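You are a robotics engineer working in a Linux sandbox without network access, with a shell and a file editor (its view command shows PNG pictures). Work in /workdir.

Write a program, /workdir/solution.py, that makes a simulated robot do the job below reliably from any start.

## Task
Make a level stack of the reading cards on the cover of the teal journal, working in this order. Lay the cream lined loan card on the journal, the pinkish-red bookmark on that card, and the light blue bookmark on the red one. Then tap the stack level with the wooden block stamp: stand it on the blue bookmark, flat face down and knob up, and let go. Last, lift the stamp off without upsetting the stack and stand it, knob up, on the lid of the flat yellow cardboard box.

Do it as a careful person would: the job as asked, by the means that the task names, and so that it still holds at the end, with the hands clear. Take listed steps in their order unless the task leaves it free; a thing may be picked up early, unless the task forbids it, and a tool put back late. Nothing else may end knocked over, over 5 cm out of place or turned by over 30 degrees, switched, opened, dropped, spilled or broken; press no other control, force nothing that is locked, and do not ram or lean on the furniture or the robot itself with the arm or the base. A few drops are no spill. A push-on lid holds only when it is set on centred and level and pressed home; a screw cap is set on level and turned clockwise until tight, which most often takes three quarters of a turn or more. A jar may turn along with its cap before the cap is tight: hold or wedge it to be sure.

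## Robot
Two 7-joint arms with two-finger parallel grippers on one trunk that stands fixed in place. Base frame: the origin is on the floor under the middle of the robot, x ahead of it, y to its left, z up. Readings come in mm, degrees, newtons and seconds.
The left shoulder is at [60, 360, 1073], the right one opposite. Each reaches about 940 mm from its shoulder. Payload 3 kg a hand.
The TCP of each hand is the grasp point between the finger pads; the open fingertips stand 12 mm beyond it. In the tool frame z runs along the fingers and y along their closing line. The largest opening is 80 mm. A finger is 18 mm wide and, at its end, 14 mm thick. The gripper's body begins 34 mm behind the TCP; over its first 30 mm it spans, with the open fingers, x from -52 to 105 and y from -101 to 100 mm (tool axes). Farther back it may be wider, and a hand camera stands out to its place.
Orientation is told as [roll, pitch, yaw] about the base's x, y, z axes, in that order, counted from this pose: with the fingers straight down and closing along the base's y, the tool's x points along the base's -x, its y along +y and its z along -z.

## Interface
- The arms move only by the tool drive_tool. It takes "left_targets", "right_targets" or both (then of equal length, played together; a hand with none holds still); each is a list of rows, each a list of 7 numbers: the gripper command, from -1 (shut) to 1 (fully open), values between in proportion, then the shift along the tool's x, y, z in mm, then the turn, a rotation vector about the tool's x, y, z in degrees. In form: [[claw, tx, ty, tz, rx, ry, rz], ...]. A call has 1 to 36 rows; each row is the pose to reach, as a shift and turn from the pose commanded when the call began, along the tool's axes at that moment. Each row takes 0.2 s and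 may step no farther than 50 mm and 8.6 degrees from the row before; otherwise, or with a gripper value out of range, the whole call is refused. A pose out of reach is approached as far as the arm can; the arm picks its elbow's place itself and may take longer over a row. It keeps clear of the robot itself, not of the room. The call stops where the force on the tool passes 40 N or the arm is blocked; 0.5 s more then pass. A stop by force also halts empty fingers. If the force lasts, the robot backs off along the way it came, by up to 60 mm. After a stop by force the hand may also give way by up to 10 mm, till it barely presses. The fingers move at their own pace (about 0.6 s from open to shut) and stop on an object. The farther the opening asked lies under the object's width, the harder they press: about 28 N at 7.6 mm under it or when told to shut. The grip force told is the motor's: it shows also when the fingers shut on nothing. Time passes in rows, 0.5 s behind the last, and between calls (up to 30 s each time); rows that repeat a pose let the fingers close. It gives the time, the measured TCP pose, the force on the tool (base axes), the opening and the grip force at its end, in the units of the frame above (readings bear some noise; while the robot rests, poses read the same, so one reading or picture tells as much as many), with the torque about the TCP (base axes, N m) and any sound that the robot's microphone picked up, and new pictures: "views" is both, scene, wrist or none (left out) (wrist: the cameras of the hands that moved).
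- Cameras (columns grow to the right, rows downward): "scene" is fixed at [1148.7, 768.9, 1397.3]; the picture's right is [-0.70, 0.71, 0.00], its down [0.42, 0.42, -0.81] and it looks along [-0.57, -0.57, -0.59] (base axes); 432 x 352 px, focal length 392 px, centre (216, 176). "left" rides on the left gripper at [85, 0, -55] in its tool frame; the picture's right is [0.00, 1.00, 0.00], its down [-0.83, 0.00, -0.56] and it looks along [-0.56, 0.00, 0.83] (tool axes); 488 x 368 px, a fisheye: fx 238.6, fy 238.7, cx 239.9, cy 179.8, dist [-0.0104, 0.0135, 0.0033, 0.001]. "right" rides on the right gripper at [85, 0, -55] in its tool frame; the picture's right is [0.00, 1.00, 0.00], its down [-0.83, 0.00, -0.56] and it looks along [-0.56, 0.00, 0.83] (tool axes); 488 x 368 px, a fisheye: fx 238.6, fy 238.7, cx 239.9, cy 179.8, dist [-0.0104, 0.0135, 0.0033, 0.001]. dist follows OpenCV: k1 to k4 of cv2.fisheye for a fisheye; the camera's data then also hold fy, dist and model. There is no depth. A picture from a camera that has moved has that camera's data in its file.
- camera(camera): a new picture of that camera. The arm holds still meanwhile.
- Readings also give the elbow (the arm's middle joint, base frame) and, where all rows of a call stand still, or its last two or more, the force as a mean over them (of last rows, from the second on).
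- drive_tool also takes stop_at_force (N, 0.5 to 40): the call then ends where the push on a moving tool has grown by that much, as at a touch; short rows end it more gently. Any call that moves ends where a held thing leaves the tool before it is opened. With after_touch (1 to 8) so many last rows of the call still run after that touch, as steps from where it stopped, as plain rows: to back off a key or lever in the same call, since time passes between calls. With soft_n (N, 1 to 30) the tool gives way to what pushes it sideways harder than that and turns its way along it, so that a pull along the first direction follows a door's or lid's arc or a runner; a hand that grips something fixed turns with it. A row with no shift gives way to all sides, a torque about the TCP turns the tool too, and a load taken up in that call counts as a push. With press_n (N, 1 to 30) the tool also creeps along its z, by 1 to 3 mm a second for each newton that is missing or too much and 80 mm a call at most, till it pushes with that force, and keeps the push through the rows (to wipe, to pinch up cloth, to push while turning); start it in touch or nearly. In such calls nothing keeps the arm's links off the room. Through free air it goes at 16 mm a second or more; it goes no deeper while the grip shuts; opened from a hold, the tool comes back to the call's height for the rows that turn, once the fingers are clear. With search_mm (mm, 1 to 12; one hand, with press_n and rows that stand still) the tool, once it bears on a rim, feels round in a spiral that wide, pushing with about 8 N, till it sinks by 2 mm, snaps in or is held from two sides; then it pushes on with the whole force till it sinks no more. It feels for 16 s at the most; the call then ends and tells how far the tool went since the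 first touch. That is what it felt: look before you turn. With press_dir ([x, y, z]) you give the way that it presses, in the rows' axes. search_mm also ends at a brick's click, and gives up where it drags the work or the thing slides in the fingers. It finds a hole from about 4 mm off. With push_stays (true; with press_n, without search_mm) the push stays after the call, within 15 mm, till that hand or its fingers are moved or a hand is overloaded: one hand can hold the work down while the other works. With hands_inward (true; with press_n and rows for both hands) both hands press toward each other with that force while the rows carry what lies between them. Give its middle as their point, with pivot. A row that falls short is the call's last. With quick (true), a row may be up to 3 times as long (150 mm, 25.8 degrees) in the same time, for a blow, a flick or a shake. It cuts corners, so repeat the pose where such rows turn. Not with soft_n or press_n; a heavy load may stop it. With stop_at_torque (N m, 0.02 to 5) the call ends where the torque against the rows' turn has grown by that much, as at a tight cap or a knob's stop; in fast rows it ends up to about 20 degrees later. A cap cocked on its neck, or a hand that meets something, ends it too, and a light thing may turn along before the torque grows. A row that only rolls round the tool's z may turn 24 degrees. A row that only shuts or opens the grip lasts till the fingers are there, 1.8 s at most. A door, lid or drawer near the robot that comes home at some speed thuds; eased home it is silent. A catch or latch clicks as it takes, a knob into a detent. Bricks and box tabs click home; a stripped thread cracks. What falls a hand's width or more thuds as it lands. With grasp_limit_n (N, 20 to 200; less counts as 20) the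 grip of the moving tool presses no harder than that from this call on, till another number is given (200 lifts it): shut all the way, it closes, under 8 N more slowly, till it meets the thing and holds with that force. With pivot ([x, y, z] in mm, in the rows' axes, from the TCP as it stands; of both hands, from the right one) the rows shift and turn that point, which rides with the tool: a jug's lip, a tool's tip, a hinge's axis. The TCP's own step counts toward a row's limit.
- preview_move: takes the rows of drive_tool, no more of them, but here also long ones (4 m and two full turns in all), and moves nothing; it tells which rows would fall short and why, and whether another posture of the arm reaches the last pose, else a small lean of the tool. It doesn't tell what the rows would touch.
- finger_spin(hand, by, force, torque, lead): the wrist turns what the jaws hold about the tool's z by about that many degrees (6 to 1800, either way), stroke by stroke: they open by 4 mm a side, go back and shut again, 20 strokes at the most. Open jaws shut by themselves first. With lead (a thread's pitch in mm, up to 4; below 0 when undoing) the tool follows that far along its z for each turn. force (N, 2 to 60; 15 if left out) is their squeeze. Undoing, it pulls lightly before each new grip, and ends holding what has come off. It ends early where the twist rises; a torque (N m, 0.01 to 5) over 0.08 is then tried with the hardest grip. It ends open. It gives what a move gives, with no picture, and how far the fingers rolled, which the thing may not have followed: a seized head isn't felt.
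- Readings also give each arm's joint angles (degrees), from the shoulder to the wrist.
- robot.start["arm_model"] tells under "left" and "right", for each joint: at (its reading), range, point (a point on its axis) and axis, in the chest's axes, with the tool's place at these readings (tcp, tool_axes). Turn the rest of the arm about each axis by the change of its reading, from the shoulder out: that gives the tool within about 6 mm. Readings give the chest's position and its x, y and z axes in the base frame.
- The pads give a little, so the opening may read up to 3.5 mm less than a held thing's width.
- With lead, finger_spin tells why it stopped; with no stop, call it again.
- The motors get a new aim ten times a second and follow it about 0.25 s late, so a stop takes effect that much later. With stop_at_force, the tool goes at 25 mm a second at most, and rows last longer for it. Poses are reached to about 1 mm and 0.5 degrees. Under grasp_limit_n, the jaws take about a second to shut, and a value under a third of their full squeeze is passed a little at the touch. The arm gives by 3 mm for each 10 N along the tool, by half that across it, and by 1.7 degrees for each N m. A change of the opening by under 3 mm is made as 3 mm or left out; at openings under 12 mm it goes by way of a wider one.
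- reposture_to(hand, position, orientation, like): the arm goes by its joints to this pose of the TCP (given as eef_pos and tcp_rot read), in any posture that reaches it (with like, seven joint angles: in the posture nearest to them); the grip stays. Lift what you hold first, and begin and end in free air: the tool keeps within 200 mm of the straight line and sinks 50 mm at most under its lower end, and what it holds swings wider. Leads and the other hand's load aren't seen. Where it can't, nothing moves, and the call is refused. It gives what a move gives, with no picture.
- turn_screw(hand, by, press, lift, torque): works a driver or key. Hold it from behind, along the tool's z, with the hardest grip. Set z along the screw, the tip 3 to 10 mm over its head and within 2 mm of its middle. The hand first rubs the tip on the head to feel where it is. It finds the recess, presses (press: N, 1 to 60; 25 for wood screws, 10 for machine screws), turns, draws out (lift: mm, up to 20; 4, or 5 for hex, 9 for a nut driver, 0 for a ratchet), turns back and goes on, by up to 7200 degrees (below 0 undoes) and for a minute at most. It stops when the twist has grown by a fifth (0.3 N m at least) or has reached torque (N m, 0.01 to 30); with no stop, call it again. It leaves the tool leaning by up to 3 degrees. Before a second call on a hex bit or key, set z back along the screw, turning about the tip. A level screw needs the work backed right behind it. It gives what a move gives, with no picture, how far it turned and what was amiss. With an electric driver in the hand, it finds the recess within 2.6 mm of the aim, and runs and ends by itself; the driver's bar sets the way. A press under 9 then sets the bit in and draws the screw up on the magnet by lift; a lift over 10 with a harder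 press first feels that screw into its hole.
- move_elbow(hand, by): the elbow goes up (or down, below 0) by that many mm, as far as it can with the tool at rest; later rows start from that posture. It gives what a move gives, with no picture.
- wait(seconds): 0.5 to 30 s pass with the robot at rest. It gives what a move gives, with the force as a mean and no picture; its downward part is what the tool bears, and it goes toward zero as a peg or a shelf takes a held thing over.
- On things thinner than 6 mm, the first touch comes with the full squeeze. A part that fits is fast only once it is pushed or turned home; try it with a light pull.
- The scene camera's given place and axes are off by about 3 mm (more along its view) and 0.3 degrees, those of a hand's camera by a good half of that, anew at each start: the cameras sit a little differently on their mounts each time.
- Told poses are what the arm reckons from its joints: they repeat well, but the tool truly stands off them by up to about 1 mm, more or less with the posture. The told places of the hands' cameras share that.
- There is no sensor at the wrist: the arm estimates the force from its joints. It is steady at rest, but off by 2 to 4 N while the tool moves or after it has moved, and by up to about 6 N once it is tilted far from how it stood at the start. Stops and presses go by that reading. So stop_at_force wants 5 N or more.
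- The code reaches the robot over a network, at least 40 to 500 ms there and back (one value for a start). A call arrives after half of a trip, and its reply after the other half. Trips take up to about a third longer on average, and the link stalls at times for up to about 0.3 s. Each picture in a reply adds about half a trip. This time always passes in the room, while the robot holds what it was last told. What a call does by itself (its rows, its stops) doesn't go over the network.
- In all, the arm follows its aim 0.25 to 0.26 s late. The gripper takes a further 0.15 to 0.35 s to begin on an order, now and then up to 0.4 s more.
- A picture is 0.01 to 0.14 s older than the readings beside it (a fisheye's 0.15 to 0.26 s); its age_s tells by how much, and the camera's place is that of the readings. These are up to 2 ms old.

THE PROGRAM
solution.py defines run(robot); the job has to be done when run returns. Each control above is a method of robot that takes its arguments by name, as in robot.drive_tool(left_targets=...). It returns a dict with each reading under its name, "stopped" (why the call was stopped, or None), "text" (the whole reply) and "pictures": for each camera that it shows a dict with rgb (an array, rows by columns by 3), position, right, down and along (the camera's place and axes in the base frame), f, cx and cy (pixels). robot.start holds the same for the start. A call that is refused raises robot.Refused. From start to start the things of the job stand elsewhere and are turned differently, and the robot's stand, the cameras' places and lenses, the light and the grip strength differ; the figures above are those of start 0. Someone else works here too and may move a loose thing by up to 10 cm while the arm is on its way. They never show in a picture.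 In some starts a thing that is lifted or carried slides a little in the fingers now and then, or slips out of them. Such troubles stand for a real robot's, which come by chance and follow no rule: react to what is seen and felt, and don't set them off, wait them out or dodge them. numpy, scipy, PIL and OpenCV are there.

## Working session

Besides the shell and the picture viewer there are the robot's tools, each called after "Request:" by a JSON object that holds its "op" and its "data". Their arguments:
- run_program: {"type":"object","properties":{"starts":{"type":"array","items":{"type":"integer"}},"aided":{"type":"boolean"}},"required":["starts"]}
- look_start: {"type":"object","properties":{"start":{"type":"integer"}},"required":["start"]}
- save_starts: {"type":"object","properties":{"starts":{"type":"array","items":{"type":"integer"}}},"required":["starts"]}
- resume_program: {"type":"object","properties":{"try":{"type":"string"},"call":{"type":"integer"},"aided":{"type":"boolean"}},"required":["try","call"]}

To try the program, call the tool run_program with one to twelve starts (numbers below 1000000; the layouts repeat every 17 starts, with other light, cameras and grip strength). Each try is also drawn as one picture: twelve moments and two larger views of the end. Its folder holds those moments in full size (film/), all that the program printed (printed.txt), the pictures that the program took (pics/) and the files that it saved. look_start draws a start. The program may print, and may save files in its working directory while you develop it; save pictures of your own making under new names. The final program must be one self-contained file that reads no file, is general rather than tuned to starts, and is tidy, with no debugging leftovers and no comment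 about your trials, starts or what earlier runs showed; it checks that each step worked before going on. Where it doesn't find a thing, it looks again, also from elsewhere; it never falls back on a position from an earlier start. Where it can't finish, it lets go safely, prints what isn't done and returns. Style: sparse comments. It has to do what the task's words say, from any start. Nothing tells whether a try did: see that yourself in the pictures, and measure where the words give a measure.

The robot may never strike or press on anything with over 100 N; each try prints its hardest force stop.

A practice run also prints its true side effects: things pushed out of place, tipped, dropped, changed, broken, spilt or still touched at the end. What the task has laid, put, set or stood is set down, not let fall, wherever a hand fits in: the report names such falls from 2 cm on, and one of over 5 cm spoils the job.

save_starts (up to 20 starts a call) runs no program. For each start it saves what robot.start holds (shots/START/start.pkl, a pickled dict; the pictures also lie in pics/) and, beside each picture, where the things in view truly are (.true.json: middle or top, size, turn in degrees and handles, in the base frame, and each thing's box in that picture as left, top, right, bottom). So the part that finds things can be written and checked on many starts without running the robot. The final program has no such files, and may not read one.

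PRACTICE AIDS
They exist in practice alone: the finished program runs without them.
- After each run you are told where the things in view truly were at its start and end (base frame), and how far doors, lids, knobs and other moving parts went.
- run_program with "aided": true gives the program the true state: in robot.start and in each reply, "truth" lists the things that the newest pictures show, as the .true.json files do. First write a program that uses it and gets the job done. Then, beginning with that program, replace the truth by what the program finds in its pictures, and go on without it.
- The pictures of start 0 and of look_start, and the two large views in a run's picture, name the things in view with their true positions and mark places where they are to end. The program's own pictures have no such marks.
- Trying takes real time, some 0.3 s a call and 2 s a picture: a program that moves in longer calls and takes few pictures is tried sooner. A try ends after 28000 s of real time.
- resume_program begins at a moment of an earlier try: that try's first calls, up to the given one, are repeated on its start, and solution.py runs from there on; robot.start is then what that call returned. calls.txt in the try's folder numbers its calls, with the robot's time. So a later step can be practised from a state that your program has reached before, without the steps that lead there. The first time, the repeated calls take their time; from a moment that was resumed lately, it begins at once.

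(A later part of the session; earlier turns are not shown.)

View /workdir/dev/o.png

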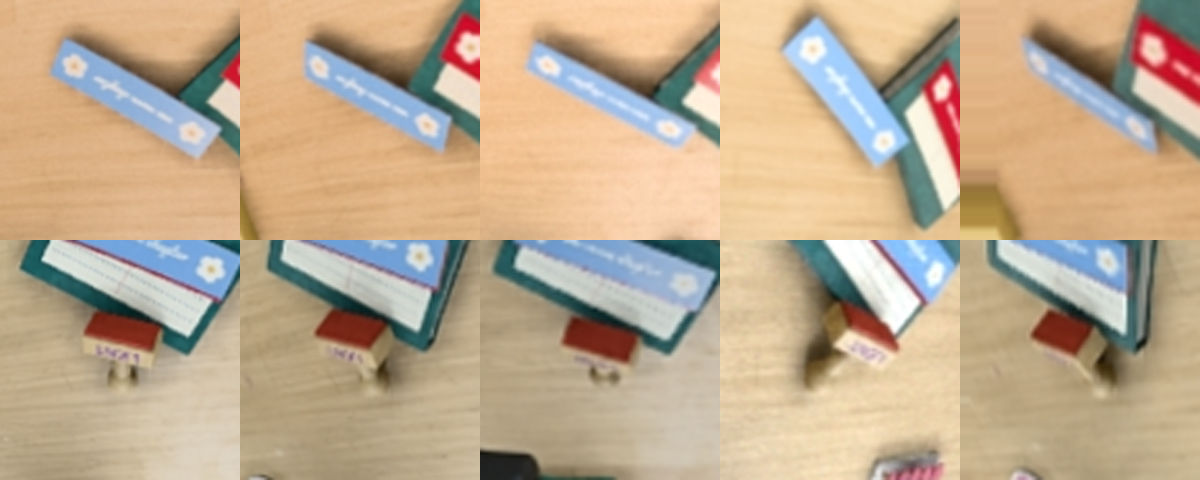

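```bash
cd /workdir && wc -l src/*.py && cat src/a_base.py src/b_vision.py
```

```text
  168 src/a_base.py
  391 src/b_vision.py
  217 src/c_arm.py
  416 src/d_plan.py
  465 src/e_job.py
 1657 total
"""Stack the loan card and two bookmarks on the journal, tap them with the stamp, stand the stamp on the box."""
from contextlib import suppress
from copy import deepcopy
from dataclasses import dataclass, replace
from functools import cached_property, partial
from itertools import combinations, product

import cv2
import numpy as np
from scipy import ndimage
from scipy.spatial.transform import Rotation

# Lengths are in mm and angles in degrees. Sizes: length, width, height.
FALLEN = 'fallen stamp'
SIZE = {'journal': (150, 112, 17.5), 'card': (127, 76, 0.8), 'red': (140, 36, 3), 'blue': (140, 36, 3),
        'box': (100, 75, 22), 'stamp': (56, 28, 73), FALLEN: (73, 56, 28)}
BLOCK, KNOB_HEIGHT, KNOB_RADIUS, NECK_RADIUS = np.array([56., 28, 21]), 60, 13, 7
FALLEN_KNOB = 23.5  # from the middle of a fallen stamp to its ball
HELD_GAP = {'card': (.3, 3), 'red': (31, 39), 'blue': (31, 39), 'stamp': (17, 29), FALLEN: (8, 32)}
TIP, FINGER, WIDE = 12, 14, 80
BAD = 10  # the cost at which a move counts as impossible
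UP = np.array([0., 0., 1.])
TOOL_DOWN = np.diag([-1., 1., -1.])


class Setback(Exception):
    """A step did not work out; it may be tried again after a fresh look."""


class Surprise(Exception):
    """A close look showed that another step is due than the one begun."""


def unit(angle):
    a = np.radians(angle)
    return np.stack([np.cos(a), np.sin(a), np.zeros_like(a)], -1)


def bearing(v):
    return np.degrees(np.arctan2(v[..., 1], v[..., 0]))


def wrap(angle, period=180):
    return (angle + period / 2) % period - period / 2


def norm(v):
    return np.linalg.norm(v, axis=-1)


def ramp(x, zero, one):
    return np.clip((x - zero) / (one - zero), 0, 1)


def corners(*spans):
    return np.array(list(product(*spans)), float)


def beyond(points, half):
    """The distance from a box round the origin, below zero inside it."""
    out = abs(points) - half
    return norm(np.maximum(out, 0)) + np.minimum(out.max(-1), 0)


def beyond_stamp(points):
    return np.minimum(beyond(points - BLOCK * UP / 2, BLOCK / 2),
                      norm(points - np.clip(points[..., 2:], BLOCK[2], KNOB_HEIGHT) * UP) - KNOB_RADIUS)


def stamp_axes(angles):
    """The ways of the stamp's long side, short side and knob, given its yaw, tilt and roll."""
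    return np.swapaxes(Rotation.from_euler('ZYZ', angles, degrees=True).as_matrix(), -1, -2)


def rim(size, step):
    """Points round a rectangle of this size, and their outward normals."""
    points, normals = [], []
    for axis, sign in product((0, 1), (-1, 1)):
        count = max(3, int(size[1 - axis] / step))
        side = np.zeros((count, 3))
        side[:, axis] = sign * size[axis] / 2
        side[:, 1 - axis] = np.linspace(-1, 1, count) * (size[1 - axis] / 2 - 3)
        points.append(side)
        normals.append(np.tile(sign * np.eye(3)[axis], (count, 1)))
    return np.vstack(points), np.vstack(normals)


@dataclass
class Thing:
    """A thing lying level: `at` is the middle of its underside, `yaw` the way of its long side."""
    name: str
    at: np.ndarray
    yaw: float

    @property
    def size(self):
        return np.array(SIZE[self.name], float)

    @property
    def axes(self):
        return np.array([unit(self.yaw), unit(self.yaw + 90), UP])

    @property
    def top(self):
        return self.at + self.size[2] * UP

    def world(self, local):
        return self.at + np.asarray(local) @ self.axes

    def local(self, points):
        return (points - self.at) @ self.axes.T

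    def place(self, poses):
        """Tool poses given in the thing's own axes, in the base frame."""
        poses = np.asarray(poses, float)
        return np.concatenate([self.world(poses[..., :3]), poses[..., 3:] + (self.yaw, 0, 0)], -1)

    def outline(self, step):
        return self.world(rim(self.size, step)[0])

    def distance(self, points):
        if self.name == 'stamp':
            return beyond_stamp(self.local(points))
        return beyond(self.local(points) - self.size * UP / 2, self.size / 2)

    def margin(self, points):
        """How far outside its outline the points are, seen from above."""
        return beyond(self.local(points)[..., :2], self.size[:2] / 2)

    def bears(self, other):
        return self.margin(other.at) < -self.size[2] / 3

    def overlaps(self, other):
        return self.margin(np.vstack([other.outline(6), other.at])).min() < 0

    def agrees(self, other, tolerance):
        return max(norm(self.at - other.at), abs(wrap(self.yaw - other.yaw))) < tolerance

    def toward(self, goal, share):
        return Thing(self.name, self.at + share * (goal.at - self.at), self.yaw + share * wrap(goal.yaw - self.yaw))


@dataclass
class FallenStamp(Thing):
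    """The stamp off its base: `at` is level with its lowest point, `yaw` the way that its knob leans."""
    tilt: float
    roll: float

    @classmethod
    def with_ball_at(cls, ball, yaw, tilt, roll):
        stamp = cls(FALLEN, np.zeros(3), yaw + 180 * (tilt < 0), abs(tilt), roll)
        return replace(stamp, at=ball - stamp.ball)

    @property
    def lean(self):
        return stamp_axes((0, self.tilt, self.roll))

    @property
    def ball(self):
        return self.world(self.stem(0))

    def stem(self, depth):
        """The point on its middle line this far from the ball, in its level axes."""
        block = (corners((-.5, .5), (-.5, .5), (0, 1)) * BLOCK - KNOB_HEIGHT * UP) @ self.lean
        return (FALLEN_KNOB, 0, max(KNOB_RADIUS, -block[:, 2].min())) - depth * self.lean[2]

    def distance(self, points):
        return beyond_stamp((self.local(points) - self.stem(0)) @ self.lean.T + KNOB_HEIGHT * UP)

# ---------------------------------------------------------------- seeing

def likeness(name, tint):
    """How much a colour is that of the named thing. Colours are log ratios against the desk's wood."""
    light, rg, gb = np.moveaxis(tint, -1, 0)
    if name == 'desk':
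        return ramp(abs(rg), .09, .05) * ramp(gb, -.15, -.10) * ramp(gb, .19, .13) * ramp(light, -.9, -.7)
    if name == 'bare':
        return likeness('desk', tint) * ramp(light, -.42, -.28)
    if name == 'stamp':
        return ramp(rg, -.08, -.04) * ramp(rg, .24, .17) * ramp(gb, -.16, -.09) * ramp(gb, .8, .62)
    if name == 'rubber':
        return ramp(rg, .25, .5)
    if name == 'card':
        return (ramp(rg + gb, -.14, -.23) * ramp(rg + gb, -.58, -.46) * ramp(rg, -.04, -.08)
                * ramp(gb, -.04, -.10) * ramp(light, -.25, -.05))
    if name == 'red':
        return ramp(rg - gb, .15, .35) * ramp(rg, 0, .08) * ramp(gb, -.05, -.15)
    if name == 'blue':
        return ramp(rg + gb, -.42, -.56) * ramp(rg - gb, -.2, -.08) * ramp(rg, -.1, -.18) * ramp(light, -.75, -.5)
    if name == 'box':
        return likeness('yellow', tint) * ramp(light, -.75, -.55) * ramp(gb, .95, .7)
    if name == 'glare':
        return ramp(rg, -.04, -.08) * ramp(rg, -.3, -.2) * ramp(light, -.25, -.05)
    if name == 'yellow':
        return ramp(gb - rg, .05, .15) * ramp(gb - 4.5 * rg, .2, .33) * ramp(rg, -.3, -.2) * ramp(light, -1.6, -1.3)
    return ramp(rg, -.22, -.36) * ramp(gb - rg, .03, .15) * ramp(light, .1, -.1)


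def read_pixels(image, pixels):
    flat = pixels.reshape(-1, 2).clip(-9, 9999).astype(np.float32)
    padded = np.pad(flat, ((0, -len(flat) % 1024), (0, 0))).reshape(-1, 1024, 2)
    values = cv2.remap(image, padded, None, cv2.INTER_LINEAR).reshape(-1, image.shape[2])
    return values[:len(flat)].reshape(*pixels.shape[:-1], -1)


class View:
    """One picture, with the hand that carries the camera and its load masked out."""

    def __init__(self, picture, tool=None, load=None):
        self.picture = picture
        self.eye = np.asarray(picture['position'], float)
        self.axes = np.array([picture['right'], picture['down'], picture['along']], float)
        log = np.log(cv2.GaussianBlur(np.asarray(picture['rgb'], np.float32), (0, 0), 0.6) + 8)
        self.tint = np.dstack([log.mean(2), log[..., 0] - log[..., 1], log[..., 1] - log[..., 2],
                               self.free_pixels(log.shape[:2], tool, load)]).astype(np.float32)
        tint, seen = self.sample(ground(540, 860, -700, 700, 760, 6))
        wood = seen & (abs(tint[..., 1] - .15) < .11) & (abs(tint[..., 2] - .25) < .19)
        self.tint[..., :3] -= np.median(tint[wood], 0) if wood.sum() > 40 else (5.1, .15, .25)

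    def free_pixels(self, shape, tool, load):
        free = np.ones(shape, np.uint8)
        if tool is None:
            return free
        rows, cols = np.indices(shape)
        free[np.hypot(cols - self.picture['cx'], rows - self.picture['cy']) > 1.05 * self.picture['f']] = 0
        free[rows > self.picture['cy'] + 0.5 * self.picture['f']] = 0
        at, frame, gap = tool
        parts = [at + corners((-12, 12), side * (gap / 2 + np.array(y)), z) @ frame.T
                 for side in (-1, 1) for y, z in (((-1, 16), (-16, 14)), ((0, 30), (-40, -6)))]
        for part in parts + ([] if load is None else [load]):
            free *= self.outside(part)
        return cv2.erode(free, np.ones((3, 3), np.uint8))

    def outside(self, points):
        hull = cv2.convexHull(self.pixels(points).clip(-2000, 2000).astype(np.int32))
        return cv2.fillConvexPoly(np.ones(np.shape(self.picture['rgb'])[:2], np.uint8), hull, 0)

    def without(self, points):
        view = deepcopy(self)
        view.tint[..., 3] *= self.outside(points)
        return view

    def pixels(self, points):
        camera = self.picture
        local = (points - self.eye) @ self.axes.T
        if camera.get('model') == 'fisheye':
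            radius = np.maximum(norm(local[..., :2]), 1e-6)
            angle = np.arctan2(radius, local[..., 2])
            scale = angle * np.polyval([*camera['dist'][::-1], 1], angle ** 2) / radius
        else:
            scale = 1 / np.maximum(local[..., 2], 1e-3)
        focal = camera['f'], camera.get('fy', camera['f'])
        return local[..., :2] * scale[..., None] * focal + (camera['cx'] - .5, camera['cy'] - .5)

    def sample(self, points):
        """The colours seen at these points, and whether they are in view at all."""
        values = read_pixels(self.tint, self.pixels(points))
        return values[..., :3], values[..., 3] > .99

    @cached_property
    def edges(self):
        """Each pixel's edge direction as a doubled angle; its length nears one where it stands out locally."""
        across, down = (cv2.Sobel(self.tint[..., :3], -1, *order) * (1, 1.5, 1.5) for order in ((1, 0), (0, 1)))
        squared = ((down - 1j * across) ** 2).sum(2)
        field = cv2.GaussianBlur(np.dstack([squared.real, squared.imag]), (0, 0), .8)
        usual = .15 * cv2.GaussianBlur(abs(squared), (0, 0), 3) + np.median(abs(squared))
        return (field / (norm(field) + usual + 1e-9)[..., None]).astype(np.float32)

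    def along_edges(self, points, directions):
        """How well edges in the picture run along these directions at these points, from -1 to 1."""
        pixels = self.pixels(points)
        way = ((self.pixels(points + directions) - pixels) @ (1, 1j)) ** 2
        return (read_pixels(self.edges, pixels) @ (1, -1j) * way).real / (abs(way) + 1e-9)

    def passes(self, points, centres):
        """How far the lines of sight to the points (centre, point, 3) pass from the centres."""
        return norm(np.cross((centres - self.eye)[:, None], points - self.eye)) / norm(points - self.eye)

    def weight(self, points):
        return (300 / np.maximum(norm(points - self.eye), 150)) ** 2


def ground(x0, x1, y0, y1, z, step):
    x, y = np.meshgrid(np.arange(x0, x1, step), np.arange(y0, y1, step), indexing='ij')
    return np.dstack([x, y, np.full(x.shape, z)]).astype(float)


def square(middle, reach):
    return np.repeat(middle[:2], 2) + (-reach, reach, -reach, reach)


def blend(views, points, measure):
    """A measure of colour averaged over the views, nearer ones counting more, and where any view sees."""
    total = weights = 0
    for view in views:
        tint, seen = view.sample(points)
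        weight = seen * view.weight(points)
        total, weights = total + weight * measure(tint), weights + weight
    return total / np.maximum(weights, 1e-6), weights > 0


def desk_level(views):
    """The height at which the views agree best on the pattern of the desk's top."""
    def agreement(z):
        points = ground(560, 820, -600, 600, z, 4)
        total = squares = 0
        for view in views:
            tint, seen = view.sample(points)
            fine = (cv2.GaussianBlur(tint, (0, 0), .7) - cv2.GaussianBlur(tint, (0, 0), 2)) * (1, 3, 3)
            fine = np.tanh(fine / .05) * ndimage.binary_erosion(seen, iterations=4)[..., None]
            total, squares = total + fine, squares + fine ** 2
        return (total ** 2).sum() / squares.sum()
    rough = max(np.arange(680., 841, 8), key=agreement)
    return max(rough + np.arange(-6, 7), key=agreement)


def find_edge(views, level):
    """The desk's front edge as a point on it and the heading that leads in from it, or None."""
    origin, step, width, front_face = np.array([560., 0, level]), 3, 5, 4
    inward, along = np.arange(-200, 201, step), np.arange(-600, 601, 15)
    best, edge = .25, None
    for angle in np.arange(-16, 16.1, .5):
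        points = origin + inward[:, None, None] * unit(angle) + along[None, :, None] * unit(angle + 90)
        wood, seen = blend(views, points, lambda tint: likeness('desk', tint))
        mean = ndimage.uniform_filter1d(wood, width, 0)
        seen = ndimage.minimum_filter1d(seen, width, 0)
        both = seen[width:] & seen[:-width]
        rise = ((mean[width:] - mean[:-width]) * both).sum(1) / np.maximum(both.sum(1), len(along) / 4)
        if rise.max() > best:
            depth = inward[rise.argmax()] + step * width / 2 + front_face
            best, edge = rise.max(), (origin + depth * unit(angle), angle)
    dbg('edge', best, edge)  #DBG
    return edge


def face_likeness(name, tint):
    """The thing's own colour, or less surely one that may lie over it."""
    covers = {'journal': ('card', 'red', 'blue'), 'box': ('glare',)}.get(name, ())
    return np.max([likeness(name, tint)] + [.6 * likeness(cover, tint) for cover in covers], 0)


def outline_likeness(name, tint):
    if name == 'journal':
        return np.maximum(likeness(name, tint), .6 * (1 - likeness('stamp', tint)))
    return np.maximum(face_likeness(name, tint), likeness('yellow' if name == 'box' else name, tint))


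def fit_outline(views, thing, roll=0):
    """Move the thing, rolled up onto a long edge by this much, onto its outline in the views.
    Also gives the share of the outline that agrees."""
    border, outward = rim(thing.size, 6)
    turn = Rotation.from_euler('x', roll, degrees=True)
    border = turn.apply(border)
    border[:, 2] -= border[:, 2].min()
    share, step, width = 0, .5, 5
    for reach in (10, 7, 6):
        offsets = np.arange(-reach - step * width, reach + step * width + .1, step)
        rows, shifts, weights, visible, slack = [], [], [], [], []
        points, normals = thing.world(border), outward @ thing.axes
        for view in views:
            far_side = ((view.eye - points) * normals).sum(1) < 0
            edge = points + np.where(far_side | (thing.size[2] < 5), thing.size[2], 0)[:, None] * UP
            tint, seen = view.sample(edge[:, None] + normals[:, None] * offsets[:, None])
            mean = ndimage.uniform_filter1d(outline_likeness(thing.name, tint), width, 1)
            drop = (mean[:, :-width] - mean[:, width:])[:, width // 2:-(width // 2)]
            peak = drop.max(1)
            crest = np.maximum(drop - .8 * peak[:, None], 0) + 1e-9
            places = (offsets[:-width] + step * width / 2)[width // 2:-(width // 2)]
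            shifts.append((crest * places).sum(1) / crest.sum(1))
            slack.append(1 + norm(edge - view.eye) / 100 + thing.size[2] / 15)
            face_on = not roll or thing.local(view.eye) @ turn.apply(UP) > .3 * norm(view.eye - thing.at)
            visible.append(seen.all(1) * view.weight(edge) * face_on)
            weights.append(visible[-1] * (peak > .25))
            rows.append(np.column_stack([normals[:, :2], np.cross(points - thing.at, normals)[:, 2] / 50]))
        rows, shifts, weights = np.vstack(rows), np.concatenate(shifts), np.concatenate(weights)
        change = np.zeros(3)
        for scale in (reach, reach / 2, 1.5, 1.5):
            robust = rows.T * weights / (1 + ((shifts - rows @ change) / scale) ** 2) ** 2
            change = np.linalg.solve(robust @ rows + .02 * np.eye(3), robust @ shifts)
        thing = Thing(thing.name, thing.at + (*change[:2], 0), thing.yaw + np.degrees(change[2] / 50))
        agreeing = weights * (abs(shifts - rows @ change) < np.concatenate(slack))
        covered = (np.sum(visible, 0) > 0).mean()
        share = agreeing.sum() / max(np.sum(visible), 1e-6) * ramp(covered, .15, .4)
    return thing, share


def guess_flat(views, name, window, level, expected):
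    """The likeliest places by colour alone, and the expected one, each with a score."""
    length, width, height = SIZE[name]
    step, ring = 3, 9
    half = int(np.hypot(length, width) / 2 / step) + 5
    points = ground(*(window + half * step * np.array([-1, 1, -1, 1])), level + height, step)
    like, seen = blend(views, points, lambda tint: face_likeness(name, tint))
    cells = np.mgrid[-half:half + 1, -half:half + 1].transpose(1, 2, 0) * step

    def mean_under(mask):
        kernel = (mask / mask.sum()).astype(np.float32)
        total, part = (cv2.matchTemplate(a.astype(np.float32), kernel, cv2.TM_CCORR) for a in (like, seen))
        return total / (.75 * part + .25)

    def around(thing, mm, degrees):
        return (abs(wrap(yaws - thing.yaw)) < degrees)[:, None, None] & (norm(places - thing.at) < mm)
    places, yaws, scores = points[half:-half, half:-half] - height * UP, np.arange(0, 180, 6), []
    for yaw in yaws:
        out = np.maximum(abs(cells @ unit(yaw)[:2]) - length / 2, abs(cells @ unit(yaw + 90)[:2]) - width / 2)
        scores.append(mean_under(out < -1) - mean_under((out > 2) & (out < 2 + ring)))
    scores = np.array(scores)
    if expected:
        yield scores[around(expected, 6, 6)].max(initial=0) + .12, expected
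    for _ in range(3):
        turn, row, column = np.unravel_index(scores.argmax(), scores.shape)
        guess = Thing(name, places[row, column], yaws[turn])
        yield scores.max(), guess
        scores[around(guess, length / 2, 45)] = 0


def match_flat(views, name, window, level, expected, rolls=(0,)):
    best, match = .53, None
    for (score, guess), roll in product(guess_flat(views, name, window, level, expected), rolls):
        score += abs(roll) / 400
        if score > .42:
            thing, share = fit_outline(views, guess, roll)
            dbg('flat', name, round(float(score), 2), round(float(share), 2), thing.at.round(1), round(thing.yaw, 1), roll or '')  #DBG
            if np.sqrt(score) * share > best:
                best, match = np.sqrt(score) * share, thing
    return match


def find_flat(views, name, window, level, expected=None, roll=0):
    """The flat thing that lies at this level somewhere in the window (x0, x1, y0, y1), or None.
    Glare may spoil some of the views, so two single ones that agree will also do."""
    thing = match_flat(views, name, window, level, expected, {roll, -roll})
    if thing or roll or len(views) == 1:
        return thing
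    singles = [(view, match_flat([view], name, window, level, expected)) for view in views]
    for (view, one), (other_view, other) in combinations(singles, 2):
        if one and other and one.agrees(other, 8):
            return fit_outline([view, other_view], one)[0]
    return None


def spine_side(views, journal):
    """The views without the open side of the journal, where the rise of the cover hides a card."""
    halves = [journal.world(corners(np.linspace(-75, 75, 16), side * np.linspace(5, 85, 17), journal.size[2:]))
              for side in (-1, 1)]
    hidden = min(halves, key=lambda half: blend(views, half, lambda tint: likeness('card', tint))[0].mean())
    return [view.without(hidden) for view in views]


def knob_fit(view, ball, axes, with_neck=True):
    """Evidence in one view for the stamp's ball and neck in each pose, and its weight."""
    axis, ray = axes[:, None, 2], (ball - view.eye)[:, None] / norm(ball - view.eye)[:, None, None]
    across = np.cross(axis, ray)
    across /= norm(across)[..., None] + 1e-9
    angles = np.radians(np.linspace(-140, 140, 17))[:, None]
    outward = np.sin(angles) * across + np.cos(angles) * np.cross(ray, across)
    agreement = view.along_edges(ball[:, None] + KNOB_RADIUS * outward, np.cross(ray, outward))
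    used, inner = np.ones(agreement.shape), ball[:, None] + .7 * KNOB_RADIUS * outward[:, ::2]
    if with_neck:
        sides, depths = corners((-NECK_RADIUS, NECK_RADIUS), (33, 27, 21, 15)).T[..., None]
        stem = ball[:, None] - depths * axis
        neck = stem + sides * across
        agreement = np.hstack([agreement, view.along_edges(neck, axis)])
        used, inner = np.hstack([used, view.passes(neck, ball) > KNOB_RADIUS]), np.hstack([inner, stem[:, :3]])
    tint, seen = view.sample(inner)
    fit = np.average(agreement, 1, used) - .5 * (1 - likeness('stamp', tint).mean(1))
    return fit, seen.all(1) * view.weight(ball)


def block_fit(view, ball, axes):
    """The same for the edges and faces of the stamp's block."""
    edges = np.array([((BLOCK - UP) / 2 * (one + other + share * np.cross(one, other)) + (11 - KNOB_HEIGHT) * UP, one, other)
                      for one, other in combinations(np.vstack([np.eye(3), -np.eye(3)]), 2)
                      for share in np.linspace(-.85, .85, int(abs(np.cross(one, other)) @ BLOCK / 6))])
    points, normals = ball[:, None] + edges[:, 0] @ axes, edges[:, 1:] @ axes[:, None]
    facing = ((view.eye - points)[:, :, None] * normals).sum(3) > .25 * norm(view.eye - points)[..., None]
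    used = facing.any(2)
    for depth, radius in ((0, KNOB_RADIUS), (18, NECK_RADIUS), (29, NECK_RADIUS)):
        used &= view.passes(points, ball - depth * axes[:, 2]) > radius + 1
    agreement = view.along_edges(points, np.cross(normals[:, :, 0], normals[:, :, 1]))
    tint, seen = view.sample(points[:, :, None] - 6 * normals[:, :, ::-1])
    colour = np.where(edges[:, 1:, 2] < 0, likeness('rubber', tint), likeness('stamp', tint))
    fit = (agreement * used).sum(1) / (used.sum(1) + 1) - .5 * (1 - np.average(colour, (1, 2), facing))
    return fit, (seen.mean((1, 2)) > .6) * view.weight(ball)


def find_stamp(views, balls, possible=None):
    """The best fit of the stamp with its ball near one of these points: its score, and the ball's place with
    the stamp's yaw, tilt and roll. It stands, unless a test is given for the poses in which it may have fallen."""
    def over_views(fit, tries):
        total, weights = np.zeros((2, len(tries)))
        axes = stamp_axes(tries[:, 3:])
        for view in views:
            near = view.sample(tries[:, :3])[1] & (view.weight(tries[:, :3]) > .3)
            if near.any():
                value, weight = fit(view, tries[near, :3], axes[near])
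                total[near] += value * weight
                weights[near] += weight
        return total / (weights + .15)

    def best_of(tries, changes, count, fits=(knob_fit, block_fit)):
        tries = np.unique((tries[:, None] + corners(*changes)).reshape(-1, 6), axis=0)
        if fallen and knob_fit in fits:
            tries = tries[possible(tries)]
        scores = np.hstack([np.mean([over_views(fit, tries[i:i + 5000]) for fit in fits], 0)
                            for i in range(0, len(tries), 5000)] + [[]])
        return tries[np.argsort(-scores)[:count]], scores.max(initial=0)
    fallen, same = possible is not None, [(0,)]
    if len(balls):
        balls = balls[blend(views, balls, lambda tint: likeness('stamp', tint))[0] > .5]
    tries = best_of(np.pad(balls, ((0, 0), (0, 3))), same * 6, 1000 if fallen else 200,
                    [partial(knob_fit, with_neck=not fallen)])[0]
    if fallen:
        tries = best_of(tries, same * 3 + [range(0, 360, 15), range(15, 121, 15)] + same, 1000, [knob_fit])[0]
    tries = best_of(tries, same * 5 + [range(0, 180, 15 if fallen else 10)], 12)[0]
    for step, count in ((2, 12),) * fallen + ((2, 6), (1, 3), (1, 1), (.5, 1)):
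        tries, score = best_of(tries, [sorted({-size * step, 0, size * step}) for size in
                                       ((1, 1, 1, 2, 2, 2) if fallen else (1, 1, 0, 0, 0, 2))], count)
    dbg('fallen stamp' if fallen else 'stamp', round(score, 2), tries.ravel().round(1))  #DBG
    return score, tries.ravel()


class Clutter:
    """How high the other things on the desk may be: space through which bare desk is seen is empty."""
    WINDOW, STEP, KNOWN, TALL = (420, 1140, -900, 900), 6, 150, 360

    def __init__(self, views, level, edge, things):
        self.level = level
        base = ground(*self.WINDOW, level, self.STEP)
        inside = (base - edge[0]) @ unit(edge[1])
        rises = np.arange(0, self.KNOWN, self.STEP)
        height = np.full(inside.shape, self.TALL)
        height[inside < 10] = 0
        for rise in rises:
            open_cells = height == self.TALL
            points = base[open_cells] + rise * UP
            votes = np.zeros(len(points))
            for view in views:
                tint, seen = view.sample(points)
                hits = view.eye + (points - view.eye) * (view.eye[2] - level) / (view.eye[2] - level - rise)
                bare = likeness('bare', tint)
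                for thing in things:
                    if thing.size[2] < 5:
                        bare[thing.distance(hits) < 8] = 1
                votes += seen * bare * ((hits - edge[0]) @ unit(edge[1]) > 0)
            height[open_cells] = np.where(votes > 1.3, rise, self.TALL)
        for thing in things:
            height[thing.distance(base + UP) < 13] = 0
        self.height = ndimage.grey_opening(height, size=(2, 2))
        rises = np.arange(0, self.TALL + 60, self.STEP)
        from_tall = self.STEP * ndimage.distance_transform_edt(self.height < self.TALL)
        overhang = 55 * ramp(rises, 60, 120) * (rises < self.TALL)
        solid = (self.height[..., None] > rises) | (from_tall[..., None] < overhang)
        self.field = ((ndimage.distance_transform_edt(~solid) - ndimage.distance_transform_edt(solid) - .5)
                      * self.STEP).astype(np.float32)

    def distance(self, points):
        cells = (points - (self.WINDOW[0], self.WINDOW[2], self.level)) / self.STEP
        return ndimage.map_coordinates(self.field, np.moveaxis(cells, -1, 0), order=1, mode='nearest')
```

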